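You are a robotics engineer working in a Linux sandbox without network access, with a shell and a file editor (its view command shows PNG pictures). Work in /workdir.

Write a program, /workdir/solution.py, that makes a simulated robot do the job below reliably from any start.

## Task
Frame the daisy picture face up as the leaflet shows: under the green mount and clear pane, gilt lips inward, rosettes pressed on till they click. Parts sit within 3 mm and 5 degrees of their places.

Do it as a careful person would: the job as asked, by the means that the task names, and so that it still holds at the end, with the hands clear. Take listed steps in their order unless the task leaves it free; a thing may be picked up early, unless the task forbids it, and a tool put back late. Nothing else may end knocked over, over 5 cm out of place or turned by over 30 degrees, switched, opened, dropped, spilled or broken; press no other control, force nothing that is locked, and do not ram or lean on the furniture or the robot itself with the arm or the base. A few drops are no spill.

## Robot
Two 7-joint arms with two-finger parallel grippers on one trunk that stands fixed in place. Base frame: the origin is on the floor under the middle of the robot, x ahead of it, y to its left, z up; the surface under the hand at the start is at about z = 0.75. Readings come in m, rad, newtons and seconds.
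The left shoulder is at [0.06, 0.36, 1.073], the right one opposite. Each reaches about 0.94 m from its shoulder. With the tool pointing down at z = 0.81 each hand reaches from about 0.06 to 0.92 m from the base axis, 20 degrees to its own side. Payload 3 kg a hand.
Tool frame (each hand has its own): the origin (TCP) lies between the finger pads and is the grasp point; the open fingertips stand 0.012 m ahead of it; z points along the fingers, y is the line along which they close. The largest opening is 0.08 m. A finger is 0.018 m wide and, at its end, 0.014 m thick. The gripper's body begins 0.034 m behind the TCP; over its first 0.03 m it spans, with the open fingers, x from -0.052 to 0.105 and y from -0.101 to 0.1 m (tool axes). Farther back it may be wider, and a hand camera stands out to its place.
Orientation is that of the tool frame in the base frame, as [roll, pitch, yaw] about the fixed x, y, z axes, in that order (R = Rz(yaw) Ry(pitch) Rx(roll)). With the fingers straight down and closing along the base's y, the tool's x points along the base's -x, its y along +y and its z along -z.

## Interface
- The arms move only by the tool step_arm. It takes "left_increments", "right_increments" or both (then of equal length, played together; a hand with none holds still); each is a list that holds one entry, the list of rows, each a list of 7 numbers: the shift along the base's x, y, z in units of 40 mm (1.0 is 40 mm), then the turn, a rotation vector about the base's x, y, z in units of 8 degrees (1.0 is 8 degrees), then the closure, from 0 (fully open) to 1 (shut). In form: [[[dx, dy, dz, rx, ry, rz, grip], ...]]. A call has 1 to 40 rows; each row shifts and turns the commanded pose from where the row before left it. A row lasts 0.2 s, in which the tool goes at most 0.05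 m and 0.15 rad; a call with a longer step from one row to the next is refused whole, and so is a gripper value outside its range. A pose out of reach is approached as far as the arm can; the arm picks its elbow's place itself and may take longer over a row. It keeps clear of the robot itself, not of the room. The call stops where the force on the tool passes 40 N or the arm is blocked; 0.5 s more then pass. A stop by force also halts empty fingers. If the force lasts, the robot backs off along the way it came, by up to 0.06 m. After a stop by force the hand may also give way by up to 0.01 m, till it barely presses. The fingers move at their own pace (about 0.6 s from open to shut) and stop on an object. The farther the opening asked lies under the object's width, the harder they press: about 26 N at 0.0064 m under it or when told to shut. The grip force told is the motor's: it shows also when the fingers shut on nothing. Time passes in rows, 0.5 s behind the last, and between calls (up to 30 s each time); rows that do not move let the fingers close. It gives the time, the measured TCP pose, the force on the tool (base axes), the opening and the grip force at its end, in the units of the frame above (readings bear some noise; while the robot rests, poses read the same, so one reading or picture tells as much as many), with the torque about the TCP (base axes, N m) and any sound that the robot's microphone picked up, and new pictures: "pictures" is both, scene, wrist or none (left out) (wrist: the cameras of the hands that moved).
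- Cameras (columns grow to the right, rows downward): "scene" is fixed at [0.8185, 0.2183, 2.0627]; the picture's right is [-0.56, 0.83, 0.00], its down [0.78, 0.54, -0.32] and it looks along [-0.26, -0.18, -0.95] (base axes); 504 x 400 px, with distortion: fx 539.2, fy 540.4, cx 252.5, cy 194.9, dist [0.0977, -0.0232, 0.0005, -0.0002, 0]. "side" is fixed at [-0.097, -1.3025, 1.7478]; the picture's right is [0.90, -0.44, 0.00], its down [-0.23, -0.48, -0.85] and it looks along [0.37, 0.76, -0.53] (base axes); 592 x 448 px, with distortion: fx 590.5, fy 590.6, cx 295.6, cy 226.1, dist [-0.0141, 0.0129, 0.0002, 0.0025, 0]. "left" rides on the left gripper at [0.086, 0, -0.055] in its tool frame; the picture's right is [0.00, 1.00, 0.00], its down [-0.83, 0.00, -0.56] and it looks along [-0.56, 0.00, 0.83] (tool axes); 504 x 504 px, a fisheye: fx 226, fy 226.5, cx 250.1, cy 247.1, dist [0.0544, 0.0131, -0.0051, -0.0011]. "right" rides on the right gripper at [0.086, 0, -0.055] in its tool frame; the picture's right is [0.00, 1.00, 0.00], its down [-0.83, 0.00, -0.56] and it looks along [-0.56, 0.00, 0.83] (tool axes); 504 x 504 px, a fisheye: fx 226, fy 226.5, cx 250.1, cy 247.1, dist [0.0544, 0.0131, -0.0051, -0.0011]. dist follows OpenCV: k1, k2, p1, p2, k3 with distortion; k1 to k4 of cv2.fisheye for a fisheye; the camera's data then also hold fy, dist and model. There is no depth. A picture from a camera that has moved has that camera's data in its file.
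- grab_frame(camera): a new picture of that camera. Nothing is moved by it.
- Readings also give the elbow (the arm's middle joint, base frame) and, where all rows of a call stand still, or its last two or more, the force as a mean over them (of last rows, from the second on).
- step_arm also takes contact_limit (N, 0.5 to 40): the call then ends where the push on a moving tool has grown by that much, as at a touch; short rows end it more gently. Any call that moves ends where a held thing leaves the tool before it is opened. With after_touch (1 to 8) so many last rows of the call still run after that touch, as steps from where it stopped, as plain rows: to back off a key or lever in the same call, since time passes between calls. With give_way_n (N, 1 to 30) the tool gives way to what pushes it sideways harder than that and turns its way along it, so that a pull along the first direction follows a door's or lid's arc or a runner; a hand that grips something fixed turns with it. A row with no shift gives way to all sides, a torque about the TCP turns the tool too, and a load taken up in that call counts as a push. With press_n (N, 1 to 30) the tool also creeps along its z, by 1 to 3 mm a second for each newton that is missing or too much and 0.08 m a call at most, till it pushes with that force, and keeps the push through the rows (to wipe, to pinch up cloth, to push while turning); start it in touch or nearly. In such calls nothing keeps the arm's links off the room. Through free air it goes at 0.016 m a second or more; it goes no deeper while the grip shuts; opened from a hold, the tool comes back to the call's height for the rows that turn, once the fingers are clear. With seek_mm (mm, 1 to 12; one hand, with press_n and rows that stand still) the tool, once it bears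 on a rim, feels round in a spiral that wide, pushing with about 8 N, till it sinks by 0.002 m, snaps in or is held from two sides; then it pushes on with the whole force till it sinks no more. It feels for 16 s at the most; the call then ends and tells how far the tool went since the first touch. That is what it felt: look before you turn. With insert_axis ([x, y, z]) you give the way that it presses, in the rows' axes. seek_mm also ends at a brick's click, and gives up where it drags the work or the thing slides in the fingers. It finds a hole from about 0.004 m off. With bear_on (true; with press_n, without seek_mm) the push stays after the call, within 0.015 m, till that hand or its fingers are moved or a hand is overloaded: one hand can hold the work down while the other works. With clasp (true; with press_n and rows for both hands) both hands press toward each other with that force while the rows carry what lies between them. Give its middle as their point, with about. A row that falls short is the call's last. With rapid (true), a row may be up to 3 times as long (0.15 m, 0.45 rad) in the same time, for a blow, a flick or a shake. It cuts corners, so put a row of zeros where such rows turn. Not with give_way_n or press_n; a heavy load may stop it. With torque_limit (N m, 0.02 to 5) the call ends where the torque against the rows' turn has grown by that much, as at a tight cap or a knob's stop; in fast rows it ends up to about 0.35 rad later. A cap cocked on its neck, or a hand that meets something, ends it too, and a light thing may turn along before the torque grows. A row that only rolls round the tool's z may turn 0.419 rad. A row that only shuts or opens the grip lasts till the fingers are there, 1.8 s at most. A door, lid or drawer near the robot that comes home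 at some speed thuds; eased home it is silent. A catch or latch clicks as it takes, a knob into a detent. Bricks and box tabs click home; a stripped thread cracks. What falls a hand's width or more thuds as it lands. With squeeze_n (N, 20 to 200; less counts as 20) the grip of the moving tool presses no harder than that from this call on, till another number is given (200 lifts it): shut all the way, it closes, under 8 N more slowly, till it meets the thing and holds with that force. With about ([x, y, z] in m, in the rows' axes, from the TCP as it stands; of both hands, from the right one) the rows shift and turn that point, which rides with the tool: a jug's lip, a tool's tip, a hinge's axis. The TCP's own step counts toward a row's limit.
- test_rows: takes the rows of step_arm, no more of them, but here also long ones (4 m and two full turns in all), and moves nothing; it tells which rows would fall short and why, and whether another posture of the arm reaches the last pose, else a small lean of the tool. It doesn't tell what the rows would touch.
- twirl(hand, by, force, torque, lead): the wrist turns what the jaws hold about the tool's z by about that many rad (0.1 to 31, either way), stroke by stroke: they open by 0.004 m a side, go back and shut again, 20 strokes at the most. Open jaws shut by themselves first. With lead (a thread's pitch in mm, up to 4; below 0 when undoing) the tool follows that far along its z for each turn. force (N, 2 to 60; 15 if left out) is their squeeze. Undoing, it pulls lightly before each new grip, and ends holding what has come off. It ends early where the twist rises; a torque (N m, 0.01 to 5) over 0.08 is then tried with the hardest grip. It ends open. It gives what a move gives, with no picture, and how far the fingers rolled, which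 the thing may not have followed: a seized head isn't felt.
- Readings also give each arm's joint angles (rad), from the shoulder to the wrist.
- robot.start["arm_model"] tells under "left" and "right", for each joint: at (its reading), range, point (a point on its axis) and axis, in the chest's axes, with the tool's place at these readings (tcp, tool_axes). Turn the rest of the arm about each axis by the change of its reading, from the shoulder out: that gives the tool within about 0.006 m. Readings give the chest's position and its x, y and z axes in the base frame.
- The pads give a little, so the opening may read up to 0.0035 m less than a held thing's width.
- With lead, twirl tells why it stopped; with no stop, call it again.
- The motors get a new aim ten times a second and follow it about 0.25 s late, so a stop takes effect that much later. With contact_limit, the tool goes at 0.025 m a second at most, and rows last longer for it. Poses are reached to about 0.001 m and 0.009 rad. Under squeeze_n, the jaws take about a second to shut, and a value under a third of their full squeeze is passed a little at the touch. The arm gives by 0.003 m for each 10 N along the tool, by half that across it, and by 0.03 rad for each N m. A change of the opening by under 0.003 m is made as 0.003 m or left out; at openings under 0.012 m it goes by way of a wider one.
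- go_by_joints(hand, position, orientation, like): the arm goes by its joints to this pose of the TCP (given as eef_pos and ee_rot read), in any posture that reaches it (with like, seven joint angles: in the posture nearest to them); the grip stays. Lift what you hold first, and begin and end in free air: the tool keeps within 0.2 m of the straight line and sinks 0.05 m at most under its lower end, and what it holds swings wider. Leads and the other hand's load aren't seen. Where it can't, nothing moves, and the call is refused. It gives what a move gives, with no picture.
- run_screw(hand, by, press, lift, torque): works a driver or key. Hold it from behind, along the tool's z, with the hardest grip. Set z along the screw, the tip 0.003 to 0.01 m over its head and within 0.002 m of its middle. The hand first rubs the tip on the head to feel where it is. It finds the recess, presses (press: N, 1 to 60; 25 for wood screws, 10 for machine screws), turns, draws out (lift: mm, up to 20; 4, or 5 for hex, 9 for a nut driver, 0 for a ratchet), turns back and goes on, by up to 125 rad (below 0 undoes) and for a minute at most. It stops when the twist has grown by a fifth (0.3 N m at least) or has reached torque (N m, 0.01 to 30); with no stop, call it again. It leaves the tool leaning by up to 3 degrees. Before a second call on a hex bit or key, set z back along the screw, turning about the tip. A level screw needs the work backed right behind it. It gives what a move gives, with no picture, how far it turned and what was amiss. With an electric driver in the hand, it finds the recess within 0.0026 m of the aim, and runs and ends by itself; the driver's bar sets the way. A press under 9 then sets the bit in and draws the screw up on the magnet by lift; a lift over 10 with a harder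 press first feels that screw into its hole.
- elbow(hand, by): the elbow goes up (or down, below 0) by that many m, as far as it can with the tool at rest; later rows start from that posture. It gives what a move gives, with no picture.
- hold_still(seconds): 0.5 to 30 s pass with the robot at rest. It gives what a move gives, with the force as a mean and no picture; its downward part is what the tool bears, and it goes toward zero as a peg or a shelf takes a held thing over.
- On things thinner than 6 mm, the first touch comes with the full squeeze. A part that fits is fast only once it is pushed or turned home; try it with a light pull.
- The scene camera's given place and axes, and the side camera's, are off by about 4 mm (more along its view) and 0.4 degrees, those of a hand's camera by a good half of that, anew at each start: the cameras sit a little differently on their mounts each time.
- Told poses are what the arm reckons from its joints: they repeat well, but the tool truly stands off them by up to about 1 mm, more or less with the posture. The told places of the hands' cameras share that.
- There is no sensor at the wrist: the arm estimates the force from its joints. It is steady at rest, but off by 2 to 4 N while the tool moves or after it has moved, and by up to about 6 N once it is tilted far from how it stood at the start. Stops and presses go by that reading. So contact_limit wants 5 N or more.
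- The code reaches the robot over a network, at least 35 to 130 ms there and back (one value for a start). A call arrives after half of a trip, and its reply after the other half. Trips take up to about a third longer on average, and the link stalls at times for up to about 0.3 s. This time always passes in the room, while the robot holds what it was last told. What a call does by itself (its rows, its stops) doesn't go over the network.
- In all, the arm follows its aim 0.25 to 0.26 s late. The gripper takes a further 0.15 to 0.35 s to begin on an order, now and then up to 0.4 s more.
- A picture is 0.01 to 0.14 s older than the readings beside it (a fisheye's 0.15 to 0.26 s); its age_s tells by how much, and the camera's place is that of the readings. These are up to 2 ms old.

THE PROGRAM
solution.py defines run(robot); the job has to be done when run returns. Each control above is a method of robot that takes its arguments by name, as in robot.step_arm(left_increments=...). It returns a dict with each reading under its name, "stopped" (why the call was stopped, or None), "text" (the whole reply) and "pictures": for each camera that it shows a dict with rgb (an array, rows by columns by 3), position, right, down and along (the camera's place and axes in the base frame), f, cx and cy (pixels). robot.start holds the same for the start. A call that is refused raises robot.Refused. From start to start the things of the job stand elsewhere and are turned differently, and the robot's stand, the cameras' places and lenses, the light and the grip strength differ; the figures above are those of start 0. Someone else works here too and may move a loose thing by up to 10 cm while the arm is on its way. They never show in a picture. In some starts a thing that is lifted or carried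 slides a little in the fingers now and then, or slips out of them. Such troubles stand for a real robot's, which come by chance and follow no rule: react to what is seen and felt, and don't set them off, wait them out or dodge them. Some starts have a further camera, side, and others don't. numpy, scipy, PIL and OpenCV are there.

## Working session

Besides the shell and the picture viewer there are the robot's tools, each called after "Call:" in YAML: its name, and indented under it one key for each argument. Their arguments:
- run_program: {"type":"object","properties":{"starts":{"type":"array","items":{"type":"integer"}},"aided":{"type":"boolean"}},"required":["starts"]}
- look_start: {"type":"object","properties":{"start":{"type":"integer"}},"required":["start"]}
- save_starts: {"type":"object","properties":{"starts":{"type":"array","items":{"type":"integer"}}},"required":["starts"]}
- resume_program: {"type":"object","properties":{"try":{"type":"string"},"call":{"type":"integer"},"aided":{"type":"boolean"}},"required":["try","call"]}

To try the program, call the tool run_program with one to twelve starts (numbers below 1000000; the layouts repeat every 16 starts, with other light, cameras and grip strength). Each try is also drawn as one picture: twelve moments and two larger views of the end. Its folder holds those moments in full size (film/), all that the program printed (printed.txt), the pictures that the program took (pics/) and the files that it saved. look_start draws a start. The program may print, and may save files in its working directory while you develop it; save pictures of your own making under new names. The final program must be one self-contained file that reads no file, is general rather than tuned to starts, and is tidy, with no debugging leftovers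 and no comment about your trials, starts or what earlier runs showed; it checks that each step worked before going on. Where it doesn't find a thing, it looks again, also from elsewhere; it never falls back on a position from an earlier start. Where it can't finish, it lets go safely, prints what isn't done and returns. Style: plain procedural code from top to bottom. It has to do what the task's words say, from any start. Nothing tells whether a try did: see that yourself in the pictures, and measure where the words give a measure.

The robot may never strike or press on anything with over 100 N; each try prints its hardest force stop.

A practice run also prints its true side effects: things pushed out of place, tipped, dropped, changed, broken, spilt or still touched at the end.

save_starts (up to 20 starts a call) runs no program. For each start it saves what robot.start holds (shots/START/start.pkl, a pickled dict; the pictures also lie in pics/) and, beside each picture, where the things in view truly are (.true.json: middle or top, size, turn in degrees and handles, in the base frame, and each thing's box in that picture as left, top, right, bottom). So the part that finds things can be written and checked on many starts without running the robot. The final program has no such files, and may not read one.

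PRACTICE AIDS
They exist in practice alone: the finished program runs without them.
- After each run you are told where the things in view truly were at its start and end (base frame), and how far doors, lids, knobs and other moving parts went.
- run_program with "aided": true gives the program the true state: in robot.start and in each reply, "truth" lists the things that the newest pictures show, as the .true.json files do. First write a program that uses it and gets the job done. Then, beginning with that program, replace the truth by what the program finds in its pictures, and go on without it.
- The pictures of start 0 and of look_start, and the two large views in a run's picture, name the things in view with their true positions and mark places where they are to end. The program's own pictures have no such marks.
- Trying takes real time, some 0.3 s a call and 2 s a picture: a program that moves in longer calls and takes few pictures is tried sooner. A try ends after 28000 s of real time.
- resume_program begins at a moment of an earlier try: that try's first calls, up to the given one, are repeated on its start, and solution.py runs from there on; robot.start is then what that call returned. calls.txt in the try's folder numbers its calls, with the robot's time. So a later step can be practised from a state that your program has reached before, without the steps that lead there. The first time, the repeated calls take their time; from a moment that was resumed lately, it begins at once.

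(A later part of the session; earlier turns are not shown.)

```bash
cd /workdir && ls -la . src dev && cat mk.sh && wc -l src/*.py && cat src/a_head.py src/b_motion.py
```

```text
.:
total 128
drwxr-xr-x  9 agent agent  4096 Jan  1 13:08 .
drwxr-xr-x 22 root  root   4096 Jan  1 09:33 ..
drwxr-xr-x  4 agent agent  4096 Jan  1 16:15 dev
-rw-r--r--  1 agent agent   322 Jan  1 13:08 mk.sh
-rw-r--r--  1 agent agent   102 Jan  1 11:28 mk_aided.sh
drwxr-xr-x  3 agent agent  4096 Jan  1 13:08 old
drwxr-xr-x  2 agent agent  4096 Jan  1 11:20 pics
drwxr-xr-x 66 agent agent  4096 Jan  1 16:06 runs
drwxr-xr-x 18 agent agent  4096 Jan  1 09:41 shots
-rw-r--r--  1 agent agent 79215 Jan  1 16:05 solution.py
drwxr-xr-x  2 agent agent  4096 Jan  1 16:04 src
drwxr-xr-x  3 agent agent  4096 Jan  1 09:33 start0
-rw-r--r--  1 agent agent   506 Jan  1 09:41 tr.py

dev:
total 208
drwxr-xr-x 4 agent agent  4096 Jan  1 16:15 .
drwxr-xr-x 9 agent agent  4096 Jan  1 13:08 ..
-rw-r--r-- 1 agent agent  3180 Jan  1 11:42 aid.py
drwxr-xr-x 2 agent agent  4096 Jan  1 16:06 cases
-rw-r--r-- 1 agent agent  2514 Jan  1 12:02 col.py
-rw-r--r-- 1 agent agent   170 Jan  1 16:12 drops.sh
-rw-r--r-- 1 agent agent   788 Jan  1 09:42 e1.py
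-rw-r--r-- 1 agent agent  1367 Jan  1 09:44 e2.py
-rw-r--r-- 1 agent agent  2113 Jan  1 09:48 e3.py
-rw-r--r-- 1 agent agent  2059 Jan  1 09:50 e4.py
-rw-r--r-- 1 agent agent   658 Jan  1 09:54 e5.py
-rw-r--r-- 1 agent agent  4705 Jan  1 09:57 e6.py
-rw-r--r-- 1 agent agent  4158 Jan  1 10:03 e7.py
-rw-r--r-- 1 agent agent  6042 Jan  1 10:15 e8.py
-rw-r--r-- 1 agent agent  2465 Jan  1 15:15 fallen.pkl
-rw-r--r-- 1 agent agent  2010 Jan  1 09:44 geo.py
-rw-r--r-- 1 agent agent 36082 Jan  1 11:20 layouts.pkl
-rw-r--r-- 1 agent agent  2129 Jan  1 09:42 lib0.py
-rw-r--r-- 1 agent agent  4010 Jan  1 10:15 lib1.py
-rw-r--r-- 1 agent agent   812 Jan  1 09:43 mont.py
-rw-r--r-- 1 agent agent  1244 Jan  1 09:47 t1.py
-rw-r--r-- 1 agent agent  2091 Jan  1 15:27 t10.py
-rw-r--r-- 1 agent agent   730 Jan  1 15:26 t11.py
-rw-r--r-- 1 agent agent   706 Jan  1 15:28 t12.py
-rw-r--r-- 1 agent agent  1095 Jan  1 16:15 t13.py
-rw-r--r-- 1 agent agent   549 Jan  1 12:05 t2.py
-rw-r--r-- 1 agent agent   779 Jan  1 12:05 t3.py
-rw-r--r-- 1 agent agent  1566 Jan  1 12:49 t4.py
-rw-r--r-- 1 agent agent  2400 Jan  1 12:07 t5.py
-rw-r--r-- 1 agent agent  1880 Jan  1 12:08 t6.py
-rw-r--r-- 1 agent agent   881 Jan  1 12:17 t7.py
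-rw-r--r-- 1 agent agent   759 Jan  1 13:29 t8.py
-rw-r--r-- 1 agent agent  1009 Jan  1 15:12 t9.py
-rw-r--r-- 1 agent agent  1256 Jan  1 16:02 t9b.py
drwxr-xr-x 2 agent agent  4096 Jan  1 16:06 taken
-rw-r--r-- 1 agent agent  1637 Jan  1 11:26 tplan.py
-rw-r--r-- 1 agent agent  3446 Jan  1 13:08 trace.py
-rw-r--r-- 1 agent agent  1632 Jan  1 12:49 vt.py
-rw-r--r-- 1 agent agent   452 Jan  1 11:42 x1.py
-rw-r--r-- 1 agent agent  1519 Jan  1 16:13 x2.py
-rw-r--r-- 1 agent agent   468 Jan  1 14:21 x3.py

src:
total 96
drwxr-xr-x 2 agent agent  4096 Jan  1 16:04 .
drwxr-xr-x 9 agent agent  4096 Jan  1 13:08 ..
-rw-r--r-- 1 agent agent  2710 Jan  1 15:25 a_head.py
-rw-r--r-- 1 agent agent  8359 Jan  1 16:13 b_motion.py
-rw-r--r-- 1 agent agent 14131 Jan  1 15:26 c1_vision.py
-rw-r--r-- 1 agent agent  9750 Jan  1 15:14 c2_find.py
-rw-r--r-- 1 agent agent  7703 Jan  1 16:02 c3_look.py
-rw-r--r-- 1 agent agent 11308 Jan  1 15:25 d_plan.py
-rw-r--r-- 1 agent agent 13468 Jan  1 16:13 e_sheets.py
-rw-r--r-- 1 agent agent  7389 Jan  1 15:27 f_job.py
# mk.sh [extra.py]: development build with logging; mk.sh final: the plain build
if [ "$1" = final ]; then cat src/[a-f]*.py | grep -v '# DEV' > solution.py; else cat src/[a-f]*.py dev/trace.py $1 > solution.py; fi
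python3 -m pyflakes solution.py 2>/dev/null; python3 -c "import ast;ast.parse(open('solution.py').read())"
   85 src/a_head.py
  197 src/b_motion.py
  278 src/c1_vision.py
  181 src/c2_find.py
  151 src/c3_look.py
  225 src/d_plan.py
  250 src/e_sheets.py
  175 src/f_job.py
 1542 total
"""Frames the daisy picture as the leaflet shows.

The picture, the mount and the pane go into the frame's back, the long and then the short rails go
onto their pins with the gilt lips inward, and the four rosettes are pressed on till they click.

Lengths are in metres and angles in degrees. A pose is a pair (position, rotation matrix). The frame's
own axes have their origin in the middle of the back's plate, x toward the leaflet and y toward the rack.
"""
from itertools import islice

import cv2
import numpy as np
from scipy.optimize import least_squares
from scipy.spatial.transform import Rotation

# The robot.
HANDS = ('left', 'right')
SHOULDER = {'left': np.array([0.06, 0.36]), 'right': np.array([0.06, -0.36])}
SIDE = {'left': 1, 'right': -1}
DOWN = np.diag([-1.0, 1.0, -1.0])
UP = np.array([0.0, 0.0, 1.0])
TIP = 0.012
NEAREST, FARTHEST = 0.27, 0.785
WIDE = 0.08
UPRIGHT_ARM = [-0.5, -0.46, 0.0, 2.6, 0.0, 1.0, -0.5]

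# The kit. Heights count from the top of the back's plate.
TABLE, BOARD, BLOCK, PEG, RACK = -0.018, -0.006, 0.014, 0.020, 0.027
SHEET = np.array([0.128, 0.168, 0.002])
PLAY, SLOPE = 0.001, 42
SHEETS = (('picture', 0.197), ('mount', 0.258), ('pane', 0.297))
SIZE = {'long rail': np.array([0.155, 0.022, 0.014]), 'short rail': np.array([0.115, 0.022, 0.014]),
        'rosette': np.array([0.029, 0.029, 0.012])}
SEATS = {'long rail': [(0.069, 0, 0.007, 90), (-0.069, 0, 0.007, -90)],
         'short rail': [(0, 0.089, 0.007, 180), (0, -0.089, 0.007, 0)],
         'rosette': [(x, y, 0.021, 0) for x in (0.07, -0.07) for y in (0.09, -0.09)]}

MOST_STEPS, MOST_SETBACKS = 120, 12

# What is known of the robot and the room while the program runs.
state = {}


class Setback(Exception):
    """A step did not work out."""


def turned(yaw, pitch=0.0, roll=0.0):
    return Rotation.from_euler('ZYX', [yaw, pitch, roll], degrees=True).as_matrix()


def heading(vector):
    return np.degrees(np.arctan2(vector[1], vector[0]))


def wrapped(angle):
    return (angle + 180) % 360 - 180


def lean(part):
    return np.degrees(np.arccos(np.clip(part['R'][2, 2], -1, 1)))


def from_frame(point):
    origin, axes = state['frame']
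    return origin + np.asarray(point, float) @ axes.T


def to_frame(point):
    origin, axes = state['frame']
    return (np.asarray(point, float) - origin) @ axes


def frame_yaw():
    return heading(state['frame'][1][:, 0])


def level(height):
    return state['frame'][0][2] + height


def seated():
    """The rails and rosettes that are in their places."""
    return [{'kind': kind, 'p': from_frame(seat[:3]), 'R': turned(frame_yaw() + seat[3])}
            for kind, seats in SEATS.items() for seat in seats if seat not in state['free'][kind]]
# ---------------------------------------------------------------- moving the arms
# A hand's attitude is (yaw, pitch, roll) counted from fingers straight down, camera toward the robot.

def tool(hand):
    reading = state['reading']
    return np.array(reading[hand + '_eef_pos']), Rotation.from_euler('xyz', reading[hand + '_ee_rot']).as_matrix()


def other_hand(hand):
    return 'left' if hand == 'right' else 'right'


def tool_axes(attitude):
    return turned(*attitude) @ DOWN


def wrist_turn(hand, position, yaw):
    """How far the wrist stands from the middle of its range at this yaw."""
    return wrapped(yaw - heading(position[:2] - SHOULDER[hand]) + 45 * SIDE[hand])


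def unwound(hand, position, attitude):
    """The same attitude, with the yaw counted through the wrist's range."""
    middle = heading(position[:2] - SHOULDER[hand]) - 45 * SIDE[hand]
    return np.array([middle + wrist_turn(hand, position, attitude[0]), *attitude[1:]])


def attitude_from(axes):
    return Rotation.from_matrix(axes @ DOWN).as_euler('ZYX', degrees=True)


def attitude_of(hand):
    position, axes = tool(hand)
    return unwound(hand, position, attitude_from(axes))


def hand_for(held, point, axes):
    """The hand's pose that brings what it holds to a pose."""
    hand_axes = axes @ held[1].T
    return point - hand_axes @ held[0], attitude_from(hand_axes)


def within_reach(hand, position, yaw):
    distance = np.linalg.norm(position[:2] - SHOULDER[hand])
    return NEAREST <= distance <= FARTHEST and abs(wrist_turn(hand, position, yaw)) <= 150


def width_held(hand):
    return state['reading'][hand + '_opening']


def rows_through(hand, way, step, turn):
    """Rows from where the hand is through waypoints (position, attitude) or (position, attitude, opening)."""
    position, attitude, opening = tool(hand)[0], attitude_of(hand), state['opening'][hand]
    rows = []
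    for waypoint in way:
        shift = waypoint[0] - position
        swing = unwound(hand, waypoint[0], waypoint[1]) - attitude
        spread = waypoint[2] - opening if len(waypoint) > 2 else 0.0
        count = int(np.ceil(max(np.linalg.norm(shift) / step, np.hypot(abs(swing[0]) + abs(swing[2]), swing[1]) / turn, 1)))
        for _ in range(count):
            spin = Rotation.from_matrix(turned(*(attitude + swing / count)) @ turned(*attitude).T)
            position, attitude, opening = position + shift / count, attitude + swing / count, opening + spread / count
            row = [*(shift / count / 0.04), *(spin.as_rotvec(degrees=True) / 8), np.clip(1 - opening / WIDE, 0, 1)]
            rows.append([float(value) for value in row])
    return rows


def play(hand, rows, **options):
    """Runs the rows and tells whether a touch ended them early."""
    for first in range(0, len(rows), 40):
        batch = rows[first:first + 40]
        reading = state['reading'] = state['robot'].step_arm(**{hand + '_increments': [batch]}, **options)
        state['opening'][hand] = WIDE * (1 - batch[-1][6])
        state['clicked'] |= 'snap' in reading['text'] or 'click' in reading['text']
        if reading['stopped']:
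            if 'left the tool' in reading['stopped']:
                raise Setback('the part slipped out of the fingers')
            if 'contact_limit' not in options and 'press_n' not in options:
                raise Setback(f"the {hand} hand was stopped: {reading['stopped']}")
            return True
    return False


def move(hand, *way, step=0.04, turn=7.5, **options):
    touched = play(hand, rows_through(hand, way, step, turn), **options)
    if not options and 'out of reach' in state['reading']['text'] and np.linalg.norm(tool(hand)[0] - way[-1][0]) > 0.005:
        raise Setback(f'the {hand} hand did not reach its place')
    return touched


def arm_follows(hand, way):
    verdict = state['robot'].test_rows(**{hand + '_increments': [rows_through(hand, way, 1.0, 60)]})
    return 'fall short' not in verdict['text']


def shift(hand, by, **options):
    return move(hand, (tool(hand)[0] + by, attitude_of(hand)), **options)


def settle(hand, position, attitude):
    """Takes out what is left of the error after a move."""
    for _ in range(2):
        off = np.abs(tool(hand)[0] - position).max()
        askew = np.abs(wrapped(attitude_of(hand) - attitude)).max()
        if off < 0.0004 and askew < 0.2:
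            return
        move(hand, (position, attitude), step=0.005, turn=2)


def comes_down(hand, pose, step):
    """Lowers the hand gently and tells whether nothing was in the way."""
    return any(not move(hand, pose, step=step, contact_limit=7) or tool(hand)[0][2] < pose[0][2] + 0.002 for _ in range(2))


def set_opening(hand, opening):
    if abs(opening - state['opening'][hand]) > 1e-6:
        play(hand, [[0.0] * 6 + [float(np.clip(1 - opening / WIDE, 0, 1))]])


def route(start, start_yaw, goal, goal_yaw, height):
    """Waypoints from one place to another at a height, turning only where the leaflet leaves room."""
    def clear_of_leaflet(point):
        x, y, _ = to_frame(point)
        return np.array([*from_frame([min(x, 0.02), y, 0])[:2], point[2]])

    above_start, above_goal = np.array([*start[:2], max(height, start[2])]), np.array([*goal[:2], max(height, goal[2])])
    leave, arrive = clear_of_leaflet(above_start), clear_of_leaflet(above_goal)
    way = [(above_start, start_yaw), (leave, start_yaw), (0.75 * leave + 0.25 * arrive, start_yaw),
           (0.25 * leave + 0.75 * arrive, goal_yaw), (arrive, goal_yaw), (above_goal, goal_yaw), (goal, goal_yaw)]
    before = [start] + [point for point, _ in way]
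    return [(point, (yaw, 0, 0)) for (point, yaw), last in zip(way, before)
            if np.linalg.norm(point - last) > 1e-6 or point is goal]


def park(hand):
    """Lifts the open hand, takes it out of the way and sets the arm upright."""
    if state['parked'][hand]:
        return
    position, attitude = tool(hand)[0], attitude_of(hand)
    rest = np.array([0.40, 0.55 * SIDE[hand], 1.05])
    outward = position[:2] - SHOULDER[hand]
    drawn_in = SHOULDER[hand] + outward * np.clip(np.linalg.norm(outward), 0.35, 0.7) / np.linalg.norm(outward)
    play(hand, rows_through(hand, [(np.array([*position[:2], max(position[2], 0.87)]), attitude),
                                   (np.array([*drawn_in, rest[2]]), attitude, WIDE), (rest, (0, 0, 0))], 0.045, 7.5))
    reading = state['reading']
    if abs(reading[hand + '_joint angles'][2]) > 0.3:
        state['reading'] = state['robot'].go_by_joints(hand=hand, position=reading[hand + '_eef_pos'],
                                                       orientation=reading[hand + '_ee_rot'], like=UPRIGHT_ARM)
    state['parked'][hand] = True


def untwist():
    """Parks an arm whose shoulder has wound itself toward the end of its range."""
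    for hand in HANDS:
        if abs(state['reading'][hand + '_joint angles'][0]) > 1.7:
            park(hand)


def call_on(hand):
    """Gives the board to one hand."""
    park(other_hand(hand))
    state['parked'][hand] = False
    state['frame'] = state['frames'].get(hand, state['frame'])


def travel(hand, goal, yaw):
    """Takes the empty hand to a place over the board, above all that stands on it."""
    call_on(hand)
    start = tool(hand)[0]
    over_sheets = state['laid'] < len(SHEETS) and max(to_frame(start)[1], to_frame(goal)[1]) > 0.06
    move(hand, *route(start, attitude_of(hand)[0], goal, yaw, level(0.22 if over_sheets else 0.07)))


def feel_height(hand, point, yaw, doubt=0.002):
    """Comes down on a point with shut fingers and tells how much higher its surface lies than expected."""
    set_opening(hand, 0)
    travel(hand, point + (TIP + 0.025) * UP, yaw)
    for limit in (6, 10):
        move(hand, (point + (TIP - 0.006 - doubt) * UP, (yaw, 0, 0)), step=0.0015, contact_limit=limit)
        excess = tool(hand)[0][2] - TIP - point[2]
        if excess < doubt:
            break
    shift(hand, 0.03 * UP, step=0.015)
    return excess


def slide(hand, top, by, yaw, opening):
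    """Bears on something with the fingertips and draws it along."""
    call_on(hand)
    set_opening(hand, opening)
    travel(hand, top + (TIP + 0.025) * UP, yaw)
    move(hand, (top + (TIP - 0.01) * UP, (yaw, 0, 0)), step=0.0015, contact_limit=5)
    shift(hand, by, step=0.004, press_n=5)
    shift(hand, 0.03 * UP, step=0.012)
```

```bash
cd /workdir && cat src/c1_vision.py
```

```text
# ---------------------------------------------------------------- shapes
# A shape is a list of convex solids, each of one material. A body is a shape at a pose.

NOTHING, WOOD, GOLD, SHEETING, MASKED = range(5)


def prism(outline, low, high, material):
    """An upright solid over a counter-clockwise outline: its bounding planes and points along its edges."""
    outline = np.array(outline, float)
    sides = np.roll(outline, -1, axis=0) - outline
    normals = np.column_stack([sides[:, 1], -sides[:, 0], np.zeros(len(sides))]) / np.linalg.norm(sides, axis=1, keepdims=True)
    edges = [(np.append(corner, z), np.append(side, 0)) for corner, side in zip(outline, sides) for z in (low, high)]
    edges += [(np.append(corner, low), (high - low) * UP) for corner in outline]
    points, tangents = [], []
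    for start, span in edges:
        count = int(np.ceil(np.linalg.norm(span) / 0.003))
        points += [start + span * (i + 0.5) / count for i in range(count)]
        tangents += [span / np.linalg.norm(span)] * count
    return {'normals': np.vstack([normals, UP, -UP]), 'offsets': np.append((normals[:, :2] * outline).sum(1), [high, -low]),
            'points': np.array(points), 'tangents': np.array(tangents), 'material': material}


def box(middle, half, low, high, material):
    return prism(np.array(middle) + np.array([(1, 1), (-1, 1), (-1, -1), (1, -1)]) * half, low, high, material)


def drum(middle, radius, low, high, material):
    return prism([middle + radius * turned(angle)[:2, 0] for angle in range(0, 360, 15)], low, high, material)


def rail_shape(length):
    """A rail about its middle, with x along it and the gilt lip toward y."""
    strips = ((-0.0095, 0.004, -0.007, 0.0, WOOD), (-0.0109, 0.0074, 0.0, 0.0068, WOOD), (0.0074, 0.0108, 0.0005, 0.006, GOLD))
    return [box((0, (near + far) / 2), (length / 2, (far - near) / 2), *rest) for near, far, *rest in strips]


CORNERS = [np.array([x, y]) for x in (1, -1) for y in (1, -1)]
SHAPE = {
    'long rail': rail_shape(SIZE['long rail'][0]),
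    'short rail': rail_shape(SIZE['short rail'][0]),
    'rosette': [drum((0, 0), 0.0142, -0.0053, 0.0033, GOLD)],
    'sheet': [box((0, 0), SHEET[:2] / 2, -0.001, 0.001, SHEETING)],
    'back': [box((0, 0), (0.08, 0.1), BOARD, 0, WOOD)]
    + [box(corner * (0.069, 0.089), (0.0106, 0.0106), 0, BLOCK, WOOD) for corner in CORNERS]
    + [box(corner * (0.07, 0.09), (0.003, 0.003), BLOCK, PEG, MASKED) for corner in CORNERS],
    'cleats': [box((x, 0), (0.006, 0.052), BOARD, 0.001, MASKED) for x in (0.0845, -0.0845)]
    + [box((0, y), (0.042, 0.006), BOARD, 0.001, MASKED) for y in (0.1045, -0.1045)],
    'rack': [box((x, 0.25), (0.01, 0.067), BOARD, RACK, MASKED) for x in (0.025, -0.045)],
    'leaflet': [prism([(0.145, BOARD), (0.35, BOARD), (0.28, 0.265)], -0.213, 0.213, MASKED)],
    'board': [box((0.09, 0), (0.26, 0.33), TABLE, BOARD, MASKED)],
    'hand': [box((-0.008, 0), (0.044, 0.101), -0.1, -0.034, MASKED), box((0.055, 0), (0.05, 0.045), -0.1, -0.034, MASKED),
             box((0, 0), (0.06, 0.06), -0.24, -0.1, MASKED)],
    'jaw': [box((0, thick / 2), (0.01, thick / 2), -0.034, end, MASKED) for thick, end in ((0.015, TIP), (0.021, -0.004), (0.028, -0.013))],
    'gripper': [box((-0.012, 0), (0.04, 0.105), -0.15, -0.033, MASKED)],
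    'finger': [box((0, 0.008), (0.011, 0.009), -0.012, 0.014, MASKED), box((0, 0.018), (0.013, 0.019), -0.04, -0.002, MASKED)],
}


def body(part):
    return SHAPE[part['kind']], part['p'], part['R']


def fixtures():
    origin, axes = state['frame']
    return [(SHAPE['cleats'] + SHAPE['rack'], origin, axes), (SHAPE['leaflet'], origin, axes @ turned(0, 0, 90))]


def back():
    return SHAPE['back'], *state['frame']


def laid_sheets():
    return [(SHAPE['sheet'], from_frame([0, 0, (layer + 0.5) * SHEET[2]]), state['frame'][1]) for layer in range(state['laid'])]


def racked_sheet(slot):
    return SHAPE['sheet'], from_frame([-0.01, slot, SHEET[1] / 2 - 0.001]), state['frame'][1] @ turned(0, 0, 90)


def waiting_sheets():
    """The sheets whose turn comes after the present one's."""
    return [racked_sheet(slot) for _, slot in SHEETS[state['laid'] + 1:]]


def fingers_at(shape, position, axes, opening):
    return [(shape, position + side * opening / 2 * axes[:, 1], axes * (side, side, 1)) for side in (1, -1)]


def edge_points(bodies):
    return np.vstack([position + solid['points'] @ axes.T for shape, position, axes in bodies for solid in shape])


def reaches_into(points, bodies, margin):
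    for shape, position, axes in bodies:
        local = (points - position) @ axes
        if any((local @ solid['normals'].T < solid['offsets'] + margin).all(axis=1).any() for solid in shape):
            return True
    return False


def clear_of(own, others, margin):
    """Whether some bodies keep a margin from some others and from the table."""
    points = edge_points(own)
    return not (points[:, 2].min() < level(TABLE) + margin or reaches_into(points, others, margin)
                or reaches_into(edge_points(others), own, margin))


def materials_met(origin, rays, bodies):
    """The material that each ray from a point meets first."""
    nearest, met = np.full(len(rays), np.inf), np.full(len(rays), NOTHING)
    for shape, position, axes in bodies:
        start, directions = (origin - position) @ axes, rays @ axes
        for solid in shape:
            facing = directions @ solid['normals'].T + 1e-15
            crossing = (solid['offsets'] - solid['normals'] @ start) / facing
            enter = np.where(facing < 0, crossing, -np.inf).max(axis=1)
            hit = (0 < enter) & (enter < np.where(facing > 0, crossing, np.inf).min(axis=1)) & (enter < nearest)
            nearest[hit], met[hit] = enter[hit], solid['material']
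    return met


# ---------------------------------------------------------------- pictures

def gripper_of(hand):
    return [(SHAPE['gripper'], *tool(hand))] + fingers_at(SHAPE['finger'], *tool(hand), width_held(hand))


def make_view(hand, picture):
    return {'hand': hand, 'picture': picture, 'gripper': gripper_of(hand),
            'rgb': cv2.GaussianBlur(picture['rgb'].astype(np.float32), (0, 0), 0.7) + 4}


def camera(view, correction=None):
    """A view's camera pose, with the shift and the turn found for that camera's mount."""
    picture = view['picture']
    correction = state['mount'][view['hand']] if correction is None else correction
    axes = np.column_stack([picture['right'], picture['down'], picture['along']])
    return picture['position'] + axes @ correction[:3], axes @ Rotation.from_rotvec(correction[3:]).as_matrix()


def pixels(view, points):
    """Where points show in the fisheye picture, and whether they show at all."""
    picture = view['picture']
    position, axes = camera(view)
    local = (points - position) @ axes
    radius = np.hypot(local[..., 0], local[..., 1]) + 1e-12
    angle = np.arctan2(radius, local[..., 2])
    scale = angle * np.polyval([*picture['dist'][::-1], 1], angle ** 2) / radius
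    u, v = picture['f'] * local[..., 0] * scale + picture['cx'], picture['fy'] * local[..., 1] * scale + picture['cy']
    rows, columns = view['rgb'].shape[:2]
    return u, v, (angle < 1.06) & (u > 1) & (u < columns - 2) & (v > 1) & (v < rows - 2)


def colours_at(view, points):
    """The colours at a two-way array of points, and where there are any."""
    u, v, shown = pixels(view, points)
    return cv2.remap(view['rgb'], u.astype(np.float32), v.astype(np.float32), cv2.INTER_LINEAR, borderMode=cv2.BORDER_REPLICATE), shown


def unmasked(view, points, bodies):
    origin = camera(view)[0]
    return (materials_met(origin, (points - origin).reshape(-1, 3), view['gripper'] + bodies) != MASKED).reshape(points.shape[:-1])


def grid(middle, axes, half, pitch):
    """Points over a rectangle; x counts down the rows and y along the columns."""
    x, y = (pitch * np.arange(-round(reach / pitch), round(reach / pitch) + 1) for reach in half)
    return middle + x[:, None, None] * axes[:, 0] + y[None, :, None] * axes[:, 1]


def balance(view):
    """Scales a view's colours so that the bare board reads one in each of them."""
    points = grid(from_frame([0.09, 0, BOARD]), state['frame'][1], (0.25, 0.32), 0.01)
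    colours, shown = colours_at(view, points)
    outside = (np.abs(to_frame(points)[..., :2]) > (0.1, 0.12)).any(axis=-1)
    bare = colours[shown & outside & unmasked(view, points, fixtures())]
    if len(bare) > 60:
        state['board_colour'][view['hand']] = np.median(bare, axis=0)
    view['rgb'] = view['rgb'] / state['board_colour'][view['hand']]
    return view


def likeness(colours):
    """How much colours look like dark wood and like gold, each from 0 to 1."""
    red, blue = np.log(colours[..., 0] / colours[..., 1]), np.log(colours[..., 2] / colours[..., 1])
    return {WOOD: np.clip((red + 0.62 * blue - 0.02) / 0.06, 0, 1),
            GOLD: np.clip((-blue - 0.1) / 0.2, 0, 1) * np.clip((red + 0.06) / 0.06, 0, 1)}


# ---------------------------------------------------------------- fitting shapes to pictures

PIXEL = 1 / 226
CONTRAST = np.array([(0, 0, 0), (2.0, -3.5, 0.5), (0.5, 1.5, -2.0), (0, 0, 0)], np.float32)


def trace_edges(view, targets, others, span):
    """Seeks the targets' outlines within some pixels of where they should be.

    Gives the outline points that should show, which of them were found, and for each the plane through
    the camera, in the camera's axes, in which the edge was seen.
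    """
    origin, axes = camera(view)
    points = edge_points(targets)
    tangents = np.vstack([solid['tangents'] @ turn.T for shape, _, turn in targets for solid in shape])
    own = np.concatenate([[solid['material']] * len(solid['points']) for shape, _, _ in targets for solid in shape])
    rays = (points - origin) / np.linalg.norm(points - origin, axis=1, keepdims=True)
    outward = np.cross(tangents, rays)
    usable = (own != MASKED) & (np.linalg.norm(outward, axis=1) > 0.2) & pixels(view, points)[2]
    points, tangents, own, rays, outward = (each[usable] for each in (points, tangents, own, rays, outward))
    outward *= PIXEL / np.linalg.norm(outward, axis=1, keepdims=True)
    bodies = view['gripper'] + targets + others
    met = np.array([materials_met(origin, rays + step * outward, bodies) for step in (-2, -0.05, 0.05, 2)])
    flip = met[2] == own
    met[:, flip], outward[flip] = met[::-1, flip], -outward[flip]
    usable = (met[1] == own) & (met[2] != own) & (met[3] == met[2]) & (met != MASKED).all(axis=0)
    usable &= (own != WOOD) | ((met[2] != GOLD) & (met[0] == WOOD))
    points, tangents, own, rays, outward = (each[usable] for each in (points, tangents, own, rays, outward))
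    if len(points) == 0:
        return points, np.zeros(0, bool), points
    steps = np.arange(-span - 1.5, span + 1.6, 0.5)
    colours, shown = colours_at(view, origin + rays[:, None] + steps[:, None] * outward[:, None])
    change, steps = colours[:, :-4] - colours[:, 4:], steps[2:-2]
    fall = np.where(own[:, None] == SHEETING, 2.5 * np.linalg.norm(change / (colours[:, :-4] + colours[:, 4:]), axis=2),
                    np.einsum('nsc,nc->ns', change, CONTRAST[own]))
    peaks = (fall[:, 1:-1] >= fall[:, :-2]) & (fall[:, 1:-1] > fall[:, 2:])
    rating = np.where(peaks, fall[:, 1:-1], 0) * np.exp(-0.5 * (steps[1:-1] / span) ** 2)
    rows, best = np.arange(len(points)), rating.argmax(axis=1) + 1
    before, at, after = (fall[rows, best + k] for k in (-1, 0, 1))
    offset = steps[best] + 0.25 * (after - before) / np.maximum(2 * at - before - after, 1e-6)
    found = (rating.max(axis=1) > 0) & (at > 0.1) & shown[rows, best + 2]
    planes = np.cross(tangents, rays + offset[:, None] * outward)
    planes *= (np.sign((planes * outward).sum(axis=1)) / np.linalg.norm(planes, axis=1))[:, None]
    return points, found, planes @ axes


def fit(views, targets, others, doubt, spans, mount_doubt=None):
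    """Moves the targets as one till their outlines lie on the edges in the pictures.

    The doubt tells how far the first target may be off, along and about its own axes. With a doubt
    about the mount, the camera is corrected too. Gives that target's pose and the share of the outline seen.
    """
    hand, (_, pivot, start_axes) = views[0]['hand'], targets[0]
    scale = np.array([*doubt[:3], *np.radians(doubt[3:]), 0.5])
    if mount_doubt:
        scale = np.array([*scale, *[mount_doubt[0]] * 3, *[np.radians(mount_doubt[1])] * 3])
    guess = np.zeros(len(scale))

    def motion(values):
        shift, spin = (values[:6] * scale[:6]).reshape(2, 3) @ start_axes.T
        return pivot + shift, Rotation.from_rotvec(spin).as_matrix()

    def misfit(values, edges):
        position, turn = motion(values)
        errors = []
        for view, points, planes in edges:
            origin, axes = camera(view, values[7:] * scale[7:] if mount_doubt else None)
            rays = (position + points @ turn.T - origin) @ axes
            errors.append((planes * rays).sum(axis=1) / np.linalg.norm(rays, axis=1) / PIXEL + values[6] * scale[6])
        return np.concatenate(errors)

    def cost(values, edges, slack):
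        errors = misfit(values, edges)
        return np.append(np.sign(errors) * slack * np.sqrt(np.log1p((errors / slack) ** 2)), values)

    for span in spans:
        position, turn = motion(guess)
        moved = [(shape, position + turn @ (place - pivot), turn @ axes) for shape, place, axes in targets]
        traced = [(view, *trace_edges(view, moved, others, span)) for view in views]
        edges = [(view, (points[found] - position) @ turn, planes[found]) for view, points, found, planes in traced]
        guess = least_squares(cost, guess, args=(edges, span / 4), method='lm', xtol=1e-4).x
        if mount_doubt:
            state['mount'][hand] = guess[7:] * scale[7:]
    position, turn = motion(guess)
    expected = sum(len(points) for _, points, _, _ in traced)
    state['debug'] = (traced, misfit(guess, edges), guess[6] * scale[6])  # DEV
    return (position, turn @ start_axes), (np.abs(misfit(guess, edges)) < 1.0).sum() / max(expected, 30)
```

```bash
cd /workdir && cat src/c2_find.py src/c3_look.py
```

```text
# ---------------------------------------------------------------- picking things out of pictures

FIRM = 1e-5


def mean_over(image, rows, columns):
    return cv2.blur(image.astype(np.float32), (columns, rows), borderType=cv2.BORDER_CONSTANT)


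def spot_back(view):
    """The pose of the patch, as large as the back, that is darkest and reddest against its surroundings."""
    best = (-np.inf, None)
    for yaw in range(-15, 16, 5):
        points = grid(np.array([0.6, 0, 0.75 - TABLE]), turned(yaw), (0.4, 0.5), 0.004)
        colours, shown = colours_at(view, points)
        shown &= unmasked(view, points, [])
        logs = np.log(colours)
        rating = np.where(mean_over(shown, 47, 57) > 0.99, np.inf, -np.inf)
        for tone in ((logs[..., 0] - logs[..., 1]) / 0.14, -logs.mean(axis=-1) / 0.4):
            rating = np.minimum(rating, mean_over(tone, 41, 51) - mean_over(tone * shown, 55, 65) / (mean_over(shown, 55, 65) + 1e-6))
        if rating.max() > best[0]:
            best = (rating.max(), (points[np.unravel_index(rating.argmax(), rating.shape)], turned(yaw)))
    return best[1]


def plan_view(view, height):
    """What a picture shows of wood and of gold around the camera, laid flat at a height in 2 mm squares."""
    origin, axes = camera(view)
    middle = np.array([*(origin + 0.15 * axes[:, 2])[:2], level(height)])
    points = grid(middle, np.eye(3), (0.28, 0.28), 0.002)
    colours, shown = colours_at(view, points)
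    shown &= unmasked(view, points, fixtures()[1:])
    shown &= np.linalg.norm(points[..., :2] - origin[:2], axis=-1) < 1.7 * (origin[2] - middle[2])
    looks = likeness(colours)
    return middle, (looks[WOOD] * shown).astype(np.float32), (looks[GOLD] * shown).astype(np.float32)


def peaks_of(rating, least):
    if rating.max() <= least:
        return []
    rows, columns = np.nonzero((rating > least) & (rating >= cv2.dilate(rating, np.ones((9, 9)))))
    return [(float(rating[row, column]), 0.002 * (np.array([row, column, 0]) - [len(rating) // 2] * np.array([1, 1, 0])))
            for row, column in zip(rows, columns)]


def spot_rails(view, height):
    """Guesses at rails: bars of dark wood with a gilt line down one side."""
    middle, wood, gold = plan_view(view, height)
    found = []
    for yaw in range(0, 180, 3):
        turn = cv2.getRotationMatrix2D((len(wood) // 2, len(wood) // 2), -yaw, 1)
        bar = mean_over(cv2.warpAffine(wood, turn, wood.shape), 3, 7)
        line = mean_over(cv2.dilate(cv2.warpAffine(gold, turn, gold.shape), np.ones((1, 3))), 9, 1)
        for side in (1, -1):
            local = np.minimum(np.roll(bar, side, axis=1), np.roll(np.minimum(2 * line, 1), -5 * side, axis=1))
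            for kind in ('long rail', 'short rail'):
                half = int(SIZE[kind][0] / 0.004)
                weakest = cv2.erode(local, np.ones((2 * half - 7, 1)))
                beyond = np.maximum(np.roll(local, half + 7, axis=0), np.roll(local, -half - 7, axis=0))
                rating = 0.6 * mean_over(local, 2 * half + 1, 1) + 0.4 * weakest - 0.4 * beyond
                found += [{'kind': kind, 'rating': value, 'p': middle + turned(yaw) @ offset - 0.007 * UP,
                           'R': turned(yaw + 90 - 90 * side)} for value, offset in peaks_of(rating, 0.55)]
    return found


def spot_rosettes(view):
    """Guesses at rosettes: patches of gold as large as one."""
    middle, _, gold = plan_view(view, 0.0)
    disc = cv2.getStructuringElement(cv2.MORPH_ELLIPSE, (13, 13)).astype(np.float32)
    rating = cv2.filter2D(cv2.GaussianBlur(gold, (0, 0), 1.5), -1, disc / disc.sum())
    return [{'kind': 'rosette', 'rating': value, 'p': middle + offset, 'R': np.eye(3)} for value, offset in peaks_of(rating, 0.65)]


def round_sheet(inset):
    """Points round a sheet, in its own axes, so far inside its outline."""
    along = np.linspace(-0.85, 0.85, 8)[:, None]
    sides = [normal * (SHEET / 2 - inset) + along * np.abs(np.cross(normal, UP)) * SHEET / 2
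             for normal in (turned(yaw)[:, 0] for yaw in (0, 90, 180, 270))]
    return np.vstack(sides)


def sheet_poses(guesses):
    """Poses from rows of x, y, the height of the lowest corner, yaw, pitch and roll, all in the frame's axes."""
    axes = Rotation.from_euler('ZYX', guesses[:, 3:], degrees=True).as_matrix()
    return from_frame(guesses[:, :3] + np.outer(np.abs(axes[:, 2]) @ SHEET / 2, UP)), state['frame'][1] @ axes


def passing(sheet, origin, points):
    """How far outside a sheet's outline the rays from a camera through some points meet its plane."""
    start, rays = (origin - sheet[1]) @ sheet[2], (points - origin) @ sheet[2]
    return (np.abs(start[:2] - rays[..., :2] * start[2] / (rays[..., 2:] + 1e-12)) - SHEET[:2] / 2).max(axis=-1)


def rate_sheets(views, guesses, margin):
    """How much greener than their surroundings the rims of sheets at these poses look, the other sheets' rims aside."""
    middles, axes = sheet_poses(guesses)
    points = middles[:, None] + np.vstack([round_sheet(min(margin, 0.007)), round_sheet(-margin)]) @ axes.transpose(0, 2, 1)
    rating = np.zeros(len(guesses))
    for view in views:
        colours, shown = colours_at(view, points)
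        inside, outside = np.split(np.where(shown, np.log(colours[..., 1] / colours[..., 0]), np.nan), 2, axis=1)
        contrast = np.nan_to_num(np.clip((inside - outside - 0.01) / 0.04, -1, 1))
        for sheet in laid_sheets()[-1:] + waiting_sheets():
            inside, outside = np.split(passing(sheet, camera(view)[0], points), 2, axis=1)
            contrast[(inside < 0.004) & (outside > -0.004)] *= 0.3
        rating += contrast.mean(axis=1)
    return np.where((guesses[:, 2] < TABLE - 0.003) | (guesses[:, 2] > RACK + 0.003), -np.inf, rating)


def spot_sheet(views):
    """Guesses at the pose of a sheet that has fallen, best first, bred from a wide scatter of poses."""
    random = np.random.default_rng(0)
    spread = random.choice([0.4, 1.0], (30000, 1)) * (0.07, 0, 0, 40, 15, 0)
    guesses = random.normal(0, spread) + random.uniform((0, -0.1, TABLE, 0, 0, -80), (0, 0.45, RACK, 0, 0, 80), spread.shape)
    for margin, kept in ((0.016, 400), (0.012, 250), (0.009, 150), (0.006, 80), (0.004, 40), (0.0025, 20)):
        guesses = guesses[np.argsort(-rate_sheets(views, guesses, margin))[:kept]]
        for _ in range(4):
            offspring = guesses[:, None] + random.normal(0, margin * np.array([0.5, 0.5, 0.5, 300, 300, 300]), (kept, 25, 6))
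            offspring[:, 0] = guesses
            rating = rate_sheets(views, offspring.reshape(-1, 6), margin).reshape(kept, -1)
            guesses = offspring[np.arange(kept), rating.argmax(axis=1)]
    state['debug2'] = np.sort(-rating.max(axis=1))  # DEV
    return list(zip(*sheet_poses(guesses[np.argsort(-rating.max(axis=1))])))


def surroundings(part):
    """All that may hide a part or run into its outline."""
    near = [other for other in state['loose'] + seated() if other is not part and np.linalg.norm(other['p'] - part['p']) < 0.18]
    return fixtures() + [back()] + laid_sheets() + [body(other) for other in near]


def fit_part(part, views, spans):
    """Corrects a part's pose from pictures and tells how much of its outline they bear out."""
    shape, others, rosette = SHAPE[part['kind']], surroundings(part), part['kind'] == 'rosette'
    spin = FIRM if rosette else 5
    flat = (shape, part['p'], turned(heading(part['R'][:, 0])))
    (position, axes), share = fit(views, [flat], others, (0.01, 0.01, 0.01, FIRM, FIRM, spin), spans)
    for ground in (BOARD, TABLE):
        resting = level(ground) + SIZE[part['kind']][2] / 2
        if abs(position[2] - resting) < 0.003:
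            flat = (shape, np.array([*position[:2], resting]), axes)
            (position, axes), share = fit(views, [flat], others, (0.01, 0.01, FIRM, FIRM, FIRM, spin), spans[-2:])
    part.update(p=position, R=axes)
    if share < 0.85:
        needed = share + 0.1
        tilts = [turned(frame_yaw() + yaw, 40) for yaw in (180, 90, -90, 0)] if rosette else [axes]
        for tilt in tilts:
            pose, tilted_share = fit(views, [(shape, position, tilt)], others, (0.01, 0.01, 0.01, 15, 15, spin), spans)
            if tilted_share > needed:
                part.update(p=pose[0], R=pose[1])
                share = needed = tilted_share
    return share


def sunken(part):
    """Whether a part would have to lie inside the frame's plate or the table."""
    x, y, z = to_frame(part['p'])
    return z - SIZE[part['kind']][2] / 2 < (0 if abs(x) < 0.08 and abs(y) < 0.1 else TABLE) - 0.005


def taken_for(guess, part):
    """Whether a guess only repeats a part that is known already."""
    if gaps([footprint(guess)], [footprint(part)]).min() > -0.004:
        return False
    rosettes = (guess['kind'] == 'rosette') + (part['kind'] == 'rosette')
    return rosettes == 2 or guess['rating'] < 0.7 or (rosettes == 0 and abs(guess['R'][:, 0] @ part['R'][:, 0]) > 0.95)


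def pick_out_parts(views):
    """Renews the list of loose parts from pictures."""
    guesses = []
    for view in views:
        guesses += spot_rosettes(view) + spot_rails(view, BOARD + 0.012)
    state['loose'] = []
    for guess in sorted(guesses, key=lambda guess: -guess['rating']):
        if not any(taken_for(guess, part) for part in state['loose'] + seated()):
            state['loose'].append(dict(guess, seen_by=set()))
    for part in state['loose']:
        part['share'] = fit_part(part, views, (10, 5, 2.5, 2))
    likely = sorted((part for part in state['loose'] if part['share'] > 0.5 and not sunken(part)), key=lambda part: -part['share'])
    state['loose'] = [part for kind in SEATS for part in [part for part in likely if part['kind'] == kind][:len(state['free'][kind])]]


# ---------------------------------------------------------------- looking

LOOKOUTS = ((0.52, 0.06, 1.04), (0.42, 0.16, 1.08), (0.62, -0.04, 1.08))
ROUNDS = (
    (('left', -0.04, 0.27, 0), ('left', -0.04, 0.05, -60), ('right', -0.04, -0.1, 0), ('right', -0.04, -0.32, 0), ('right', 0, -0.2, 90)),
    (('right', -0.06, -0.42, 45), ('right', -0.12, -0.12, 120), ('right', 0.02, 0.02, 0),
     ('left', -0.12, 0.08, -120), ('left', 0.02, 0.2, -90), ('left', -0.06, 0.42, -45)))


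def snap(hand):
    state['reading'] = state['robot'].hold_still(seconds=0.5)
    return make_view(hand, state['robot'].grab_frame(camera=hand)['pictures'][hand])


def look_from(hand, point, yaw):
    """A picture from as near to a place as the hand gets with ease."""
    outward = point[:2] - SHOULDER[hand]
    distance = np.linalg.norm(outward)
    travel(hand, np.array([*(SHOULDER[hand] + outward * np.clip(distance, 0.36, 0.77) / distance), point[2]]), yaw)
    return balance(snap(hand))


def find_frame(hand):
    """Finds the frame's back, feels how high its plate lies and corrects the hand's camera on its outline."""
    call_on(hand)
    state['mount'][hand] = np.zeros(6)
    for x, y, z in LOOKOUTS:
        move(hand, (np.array([x, y * SIDE[hand], z]), (0, 0, 0), WIDE))
        view = snap(hand)
        state['frame'] = spot_back(view)
        state['frame'], share = fit([balance(view)], [back()], fixtures(), (0.01, 0.01, 0.005, FIRM, FIRM, 4), (8, 4, 2))
        if share > 0.7:
            break
    else:
        raise Setback("the frame's back is not to be seen")
    yaws = frame_yaw() + SIDE[hand] * np.array([20, -70, -160])
    views = [look_from(hand, from_frame([0, 0, 0.085]) + 0.035 * turned(yaw)[:, 0], yaw) for yaw in yaws]
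    plate = from_frame([0, 0, feel_height(hand, from_frame([0, 0, 0]), yaws[-1], 0.015)])
    pose, share = fit(views, [(SHAPE['back'], plate, state['frame'][1])], fixtures(),
                      (0.01, 0.01, FIRM, FIRM, FIRM, 3), (14, 7, 3, 2), (0.004, 0.5))
    if share < 0.6:
        raise Setback("the frame's back does not show clearly")
    state['frame'] = state['frames'][hand] = pose


def follow_frame(view, others):
    """Keeps the frame's pose true to a picture, as the board may have been nudged."""
    targets = [back()] + [body(part) for part in seated()]
    pose, share = fit([view], targets, fixtures() + laid_sheets() + others, (0.002, 0.002, 0.0003, FIRM, FIRM, 0.7), (6, 3, 2))
    if share > 0.4:
        state['frame'] = state['frames'][view['hand']] = pose
    return share > 0.4


def find_racked_sheet(slot):
    """The pose of the sheet that stands in a slot, or None."""
    set_opening('left', WIDE)
    shape, middle, axes = racked_sheet(slot)
    for x, y, z in ((0.04, -0.07, 0.225), (0.0, -0.1, 0.2), (-0.04, -0.06, 0.24)):
        view = look_from('left', from_frame([x, slot + y, z]), frame_yaw())
        for off in (0, 0.015, -0.015, 0.03, -0.03):
            sheet = (shape, middle + off * axes[:, 0], axes)
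            pose, share = fit([view], [sheet], fixtures(), (0.01, FIRM, 0.002, 2, FIRM, FIRM), (12, 6, 3, 2))
            if share > 0.65 and abs(pose[1][2, 2]) < 0.1:
                return pose
    return None


def find_fallen_sheet():
    """The pose of the sheet that has left the rack but is not in the frame, or None."""
    call_on('left')
    set_opening('left', WIDE)
    views = []
    for places in (((0.04, 0.34), (0.04, 0.2), (0.04, 0.04)), ((-0.04, -0.08), (-0.06, 0.14), (-0.04, 0.44))):
        views += [look_from('left', from_frame([x, y, 0.24]), frame_yaw()) for x, y in places]
        for middle, axes in spot_sheet(views)[:3]:
            (middle, axes), share = fit(views, [(SHAPE['sheet'], middle, axes)], fixtures(), (0.005, 0.005, 0.005, 3, 3, 3), (6, 3, 2))
            others = [other for _, other, _ in laid_sheets() + waiting_sheets()]
            note('  fallen', '%.2f %.2f' % (share, -state['debug2'][0] / len(views)), mm(to_frame(middle)), np.round(Rotation.from_matrix(axes).as_euler('ZYX', degrees=True), 1))  # DEV
            if share > 0.65 and all(np.linalg.norm(middle - other) > 0.005 for other in others):
                return middle, axes @ turned(0 if axes[:, 0] @ state['frame'][1][:, 0] > 0 else 180)
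    return None


def look_at_held_sheet(hand, held, edge):
    """Measures with the other hand's camera how a hand holds the sheet that hangs over the frame."""
    (position, axes), other = tool(hand), other_hand(hand)
    offset = state['frames'][other][0] - state['frame'][0]
    sheet = (SHAPE['sheet'], position + axes @ held[0] + offset, axes @ held[1] @ turned(-edge))
    state['parked'][other] = False
    for x, z in ((0.0, 0.23), (0.04, 0.26)):
        move(other, (from_frame([x, 0.15 * SIDE[other], z]), (frame_yaw() - SIDE[other] * (90 + edge % 180 / 2), 0, 0), WIDE))
        view = balance(snap(other))
        view['gripper'] += gripper_of(hand)
        (middle, own), share = fit([view], [sheet], fixtures(), (0.004, 0.004, 0.0005, 0.2, 0.2, 2), (14, 7, 3, 2))
        note('  sheet in hand', '%.2f' % share, mm(sheet[2].T @ (middle - sheet[1])), np.round(Rotation.from_matrix(sheet[2].T @ own).as_rotvec(degrees=True), 1), mm(offset))  # DEV
        if share > 0.55:
            break
    park(other)
    if share <= 0.55:
        raise Setback('the sheet does not show in the fingers')
    slid = np.abs(edge_points([(sheet[0], middle, own)]) - edge_points([sheet])).max() > 0.002
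    return (axes.T @ (middle - offset - position), axes.T @ own @ turned(edge)) if slid else held


def survey():
    """Looks over the board till all the loose parts are found, from further places if need be."""
    views = []
    for places in ROUNDS:
        for hand, x, y, yaw in places:
            call_on(hand)
            set_opening(hand, WIDE)
            views.append(look_from(hand, from_frame([x, y, 0.17]), frame_yaw() + yaw))
        pick_out_parts(views)
        if len(state['loose']) == sum(len(seats) for seats in state['free'].values()):
            break
    state['surveyed'] = True


def look_at_part(hand, part, grasp):
    """Measures a part from close by, just before it is taken."""
    call_on(hand)
    set_opening(hand, 0.06)
    across = turned(grasp['yaw'])[:, 1]
    aside = -0.05 * np.sign(across @ (part['p'] - state['frame'][0])) * across
    views = [look_from(hand, grasp['position'] + offset, grasp['yaw']) for offset in (aside + 0.09 * UP, 0.05 * UP)]
    part['share'] = fit_part(part, views, (10, 5, 2.5, 2))
    if part['share'] < 0.55 or sunken(part):
        raise Setback(f"the {part['kind']} is not where it was seen")
    part['seen_by'].add(hand)


def look_at_held(plan):
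    """Measures the frame and the part that hangs over it in one picture; gives the part's pose in the tool's axes."""
    hand, part, grasp = plan['hand'], plan['part'], plan['grasp']
    view, (position, axes) = balance(snap(hand)), tool(hand)
    turn = axes @ tool_axes((grasp['yaw'], 0, 0)).T
    middle, own = position + turn @ (part['p'] - grasp['position']), turn @ part['R']
    if part['kind'] == 'rosette':
        own, doubt = axes @ DOWN, (0.0005, 0.001, 0.003, FIRM, FIRM, FIRM)
    else:
        doubt = (0.001, 0.001, 0.003, FIRM, 1.5, 0.7)
    pose, share = fit([view], [(SHAPE[part['kind']], middle, own)], surroundings(part), doubt, (10, 5, 2.5, 2))
    if share < 0.4:
        raise Setback(f"the {part['kind']} does not show in the fingers")
    half = SIZE[part['kind']] / 2 + 0.001
    loose = [body(other) for other in state['loose'] if other is not part]
    follow_frame(view, loose + [([box((0, 0), half[:2], -half[2], half[2], MASKED)], *pose)])
    return axes.T @ (pose[0] - position), axes.T @ pose[1]
```

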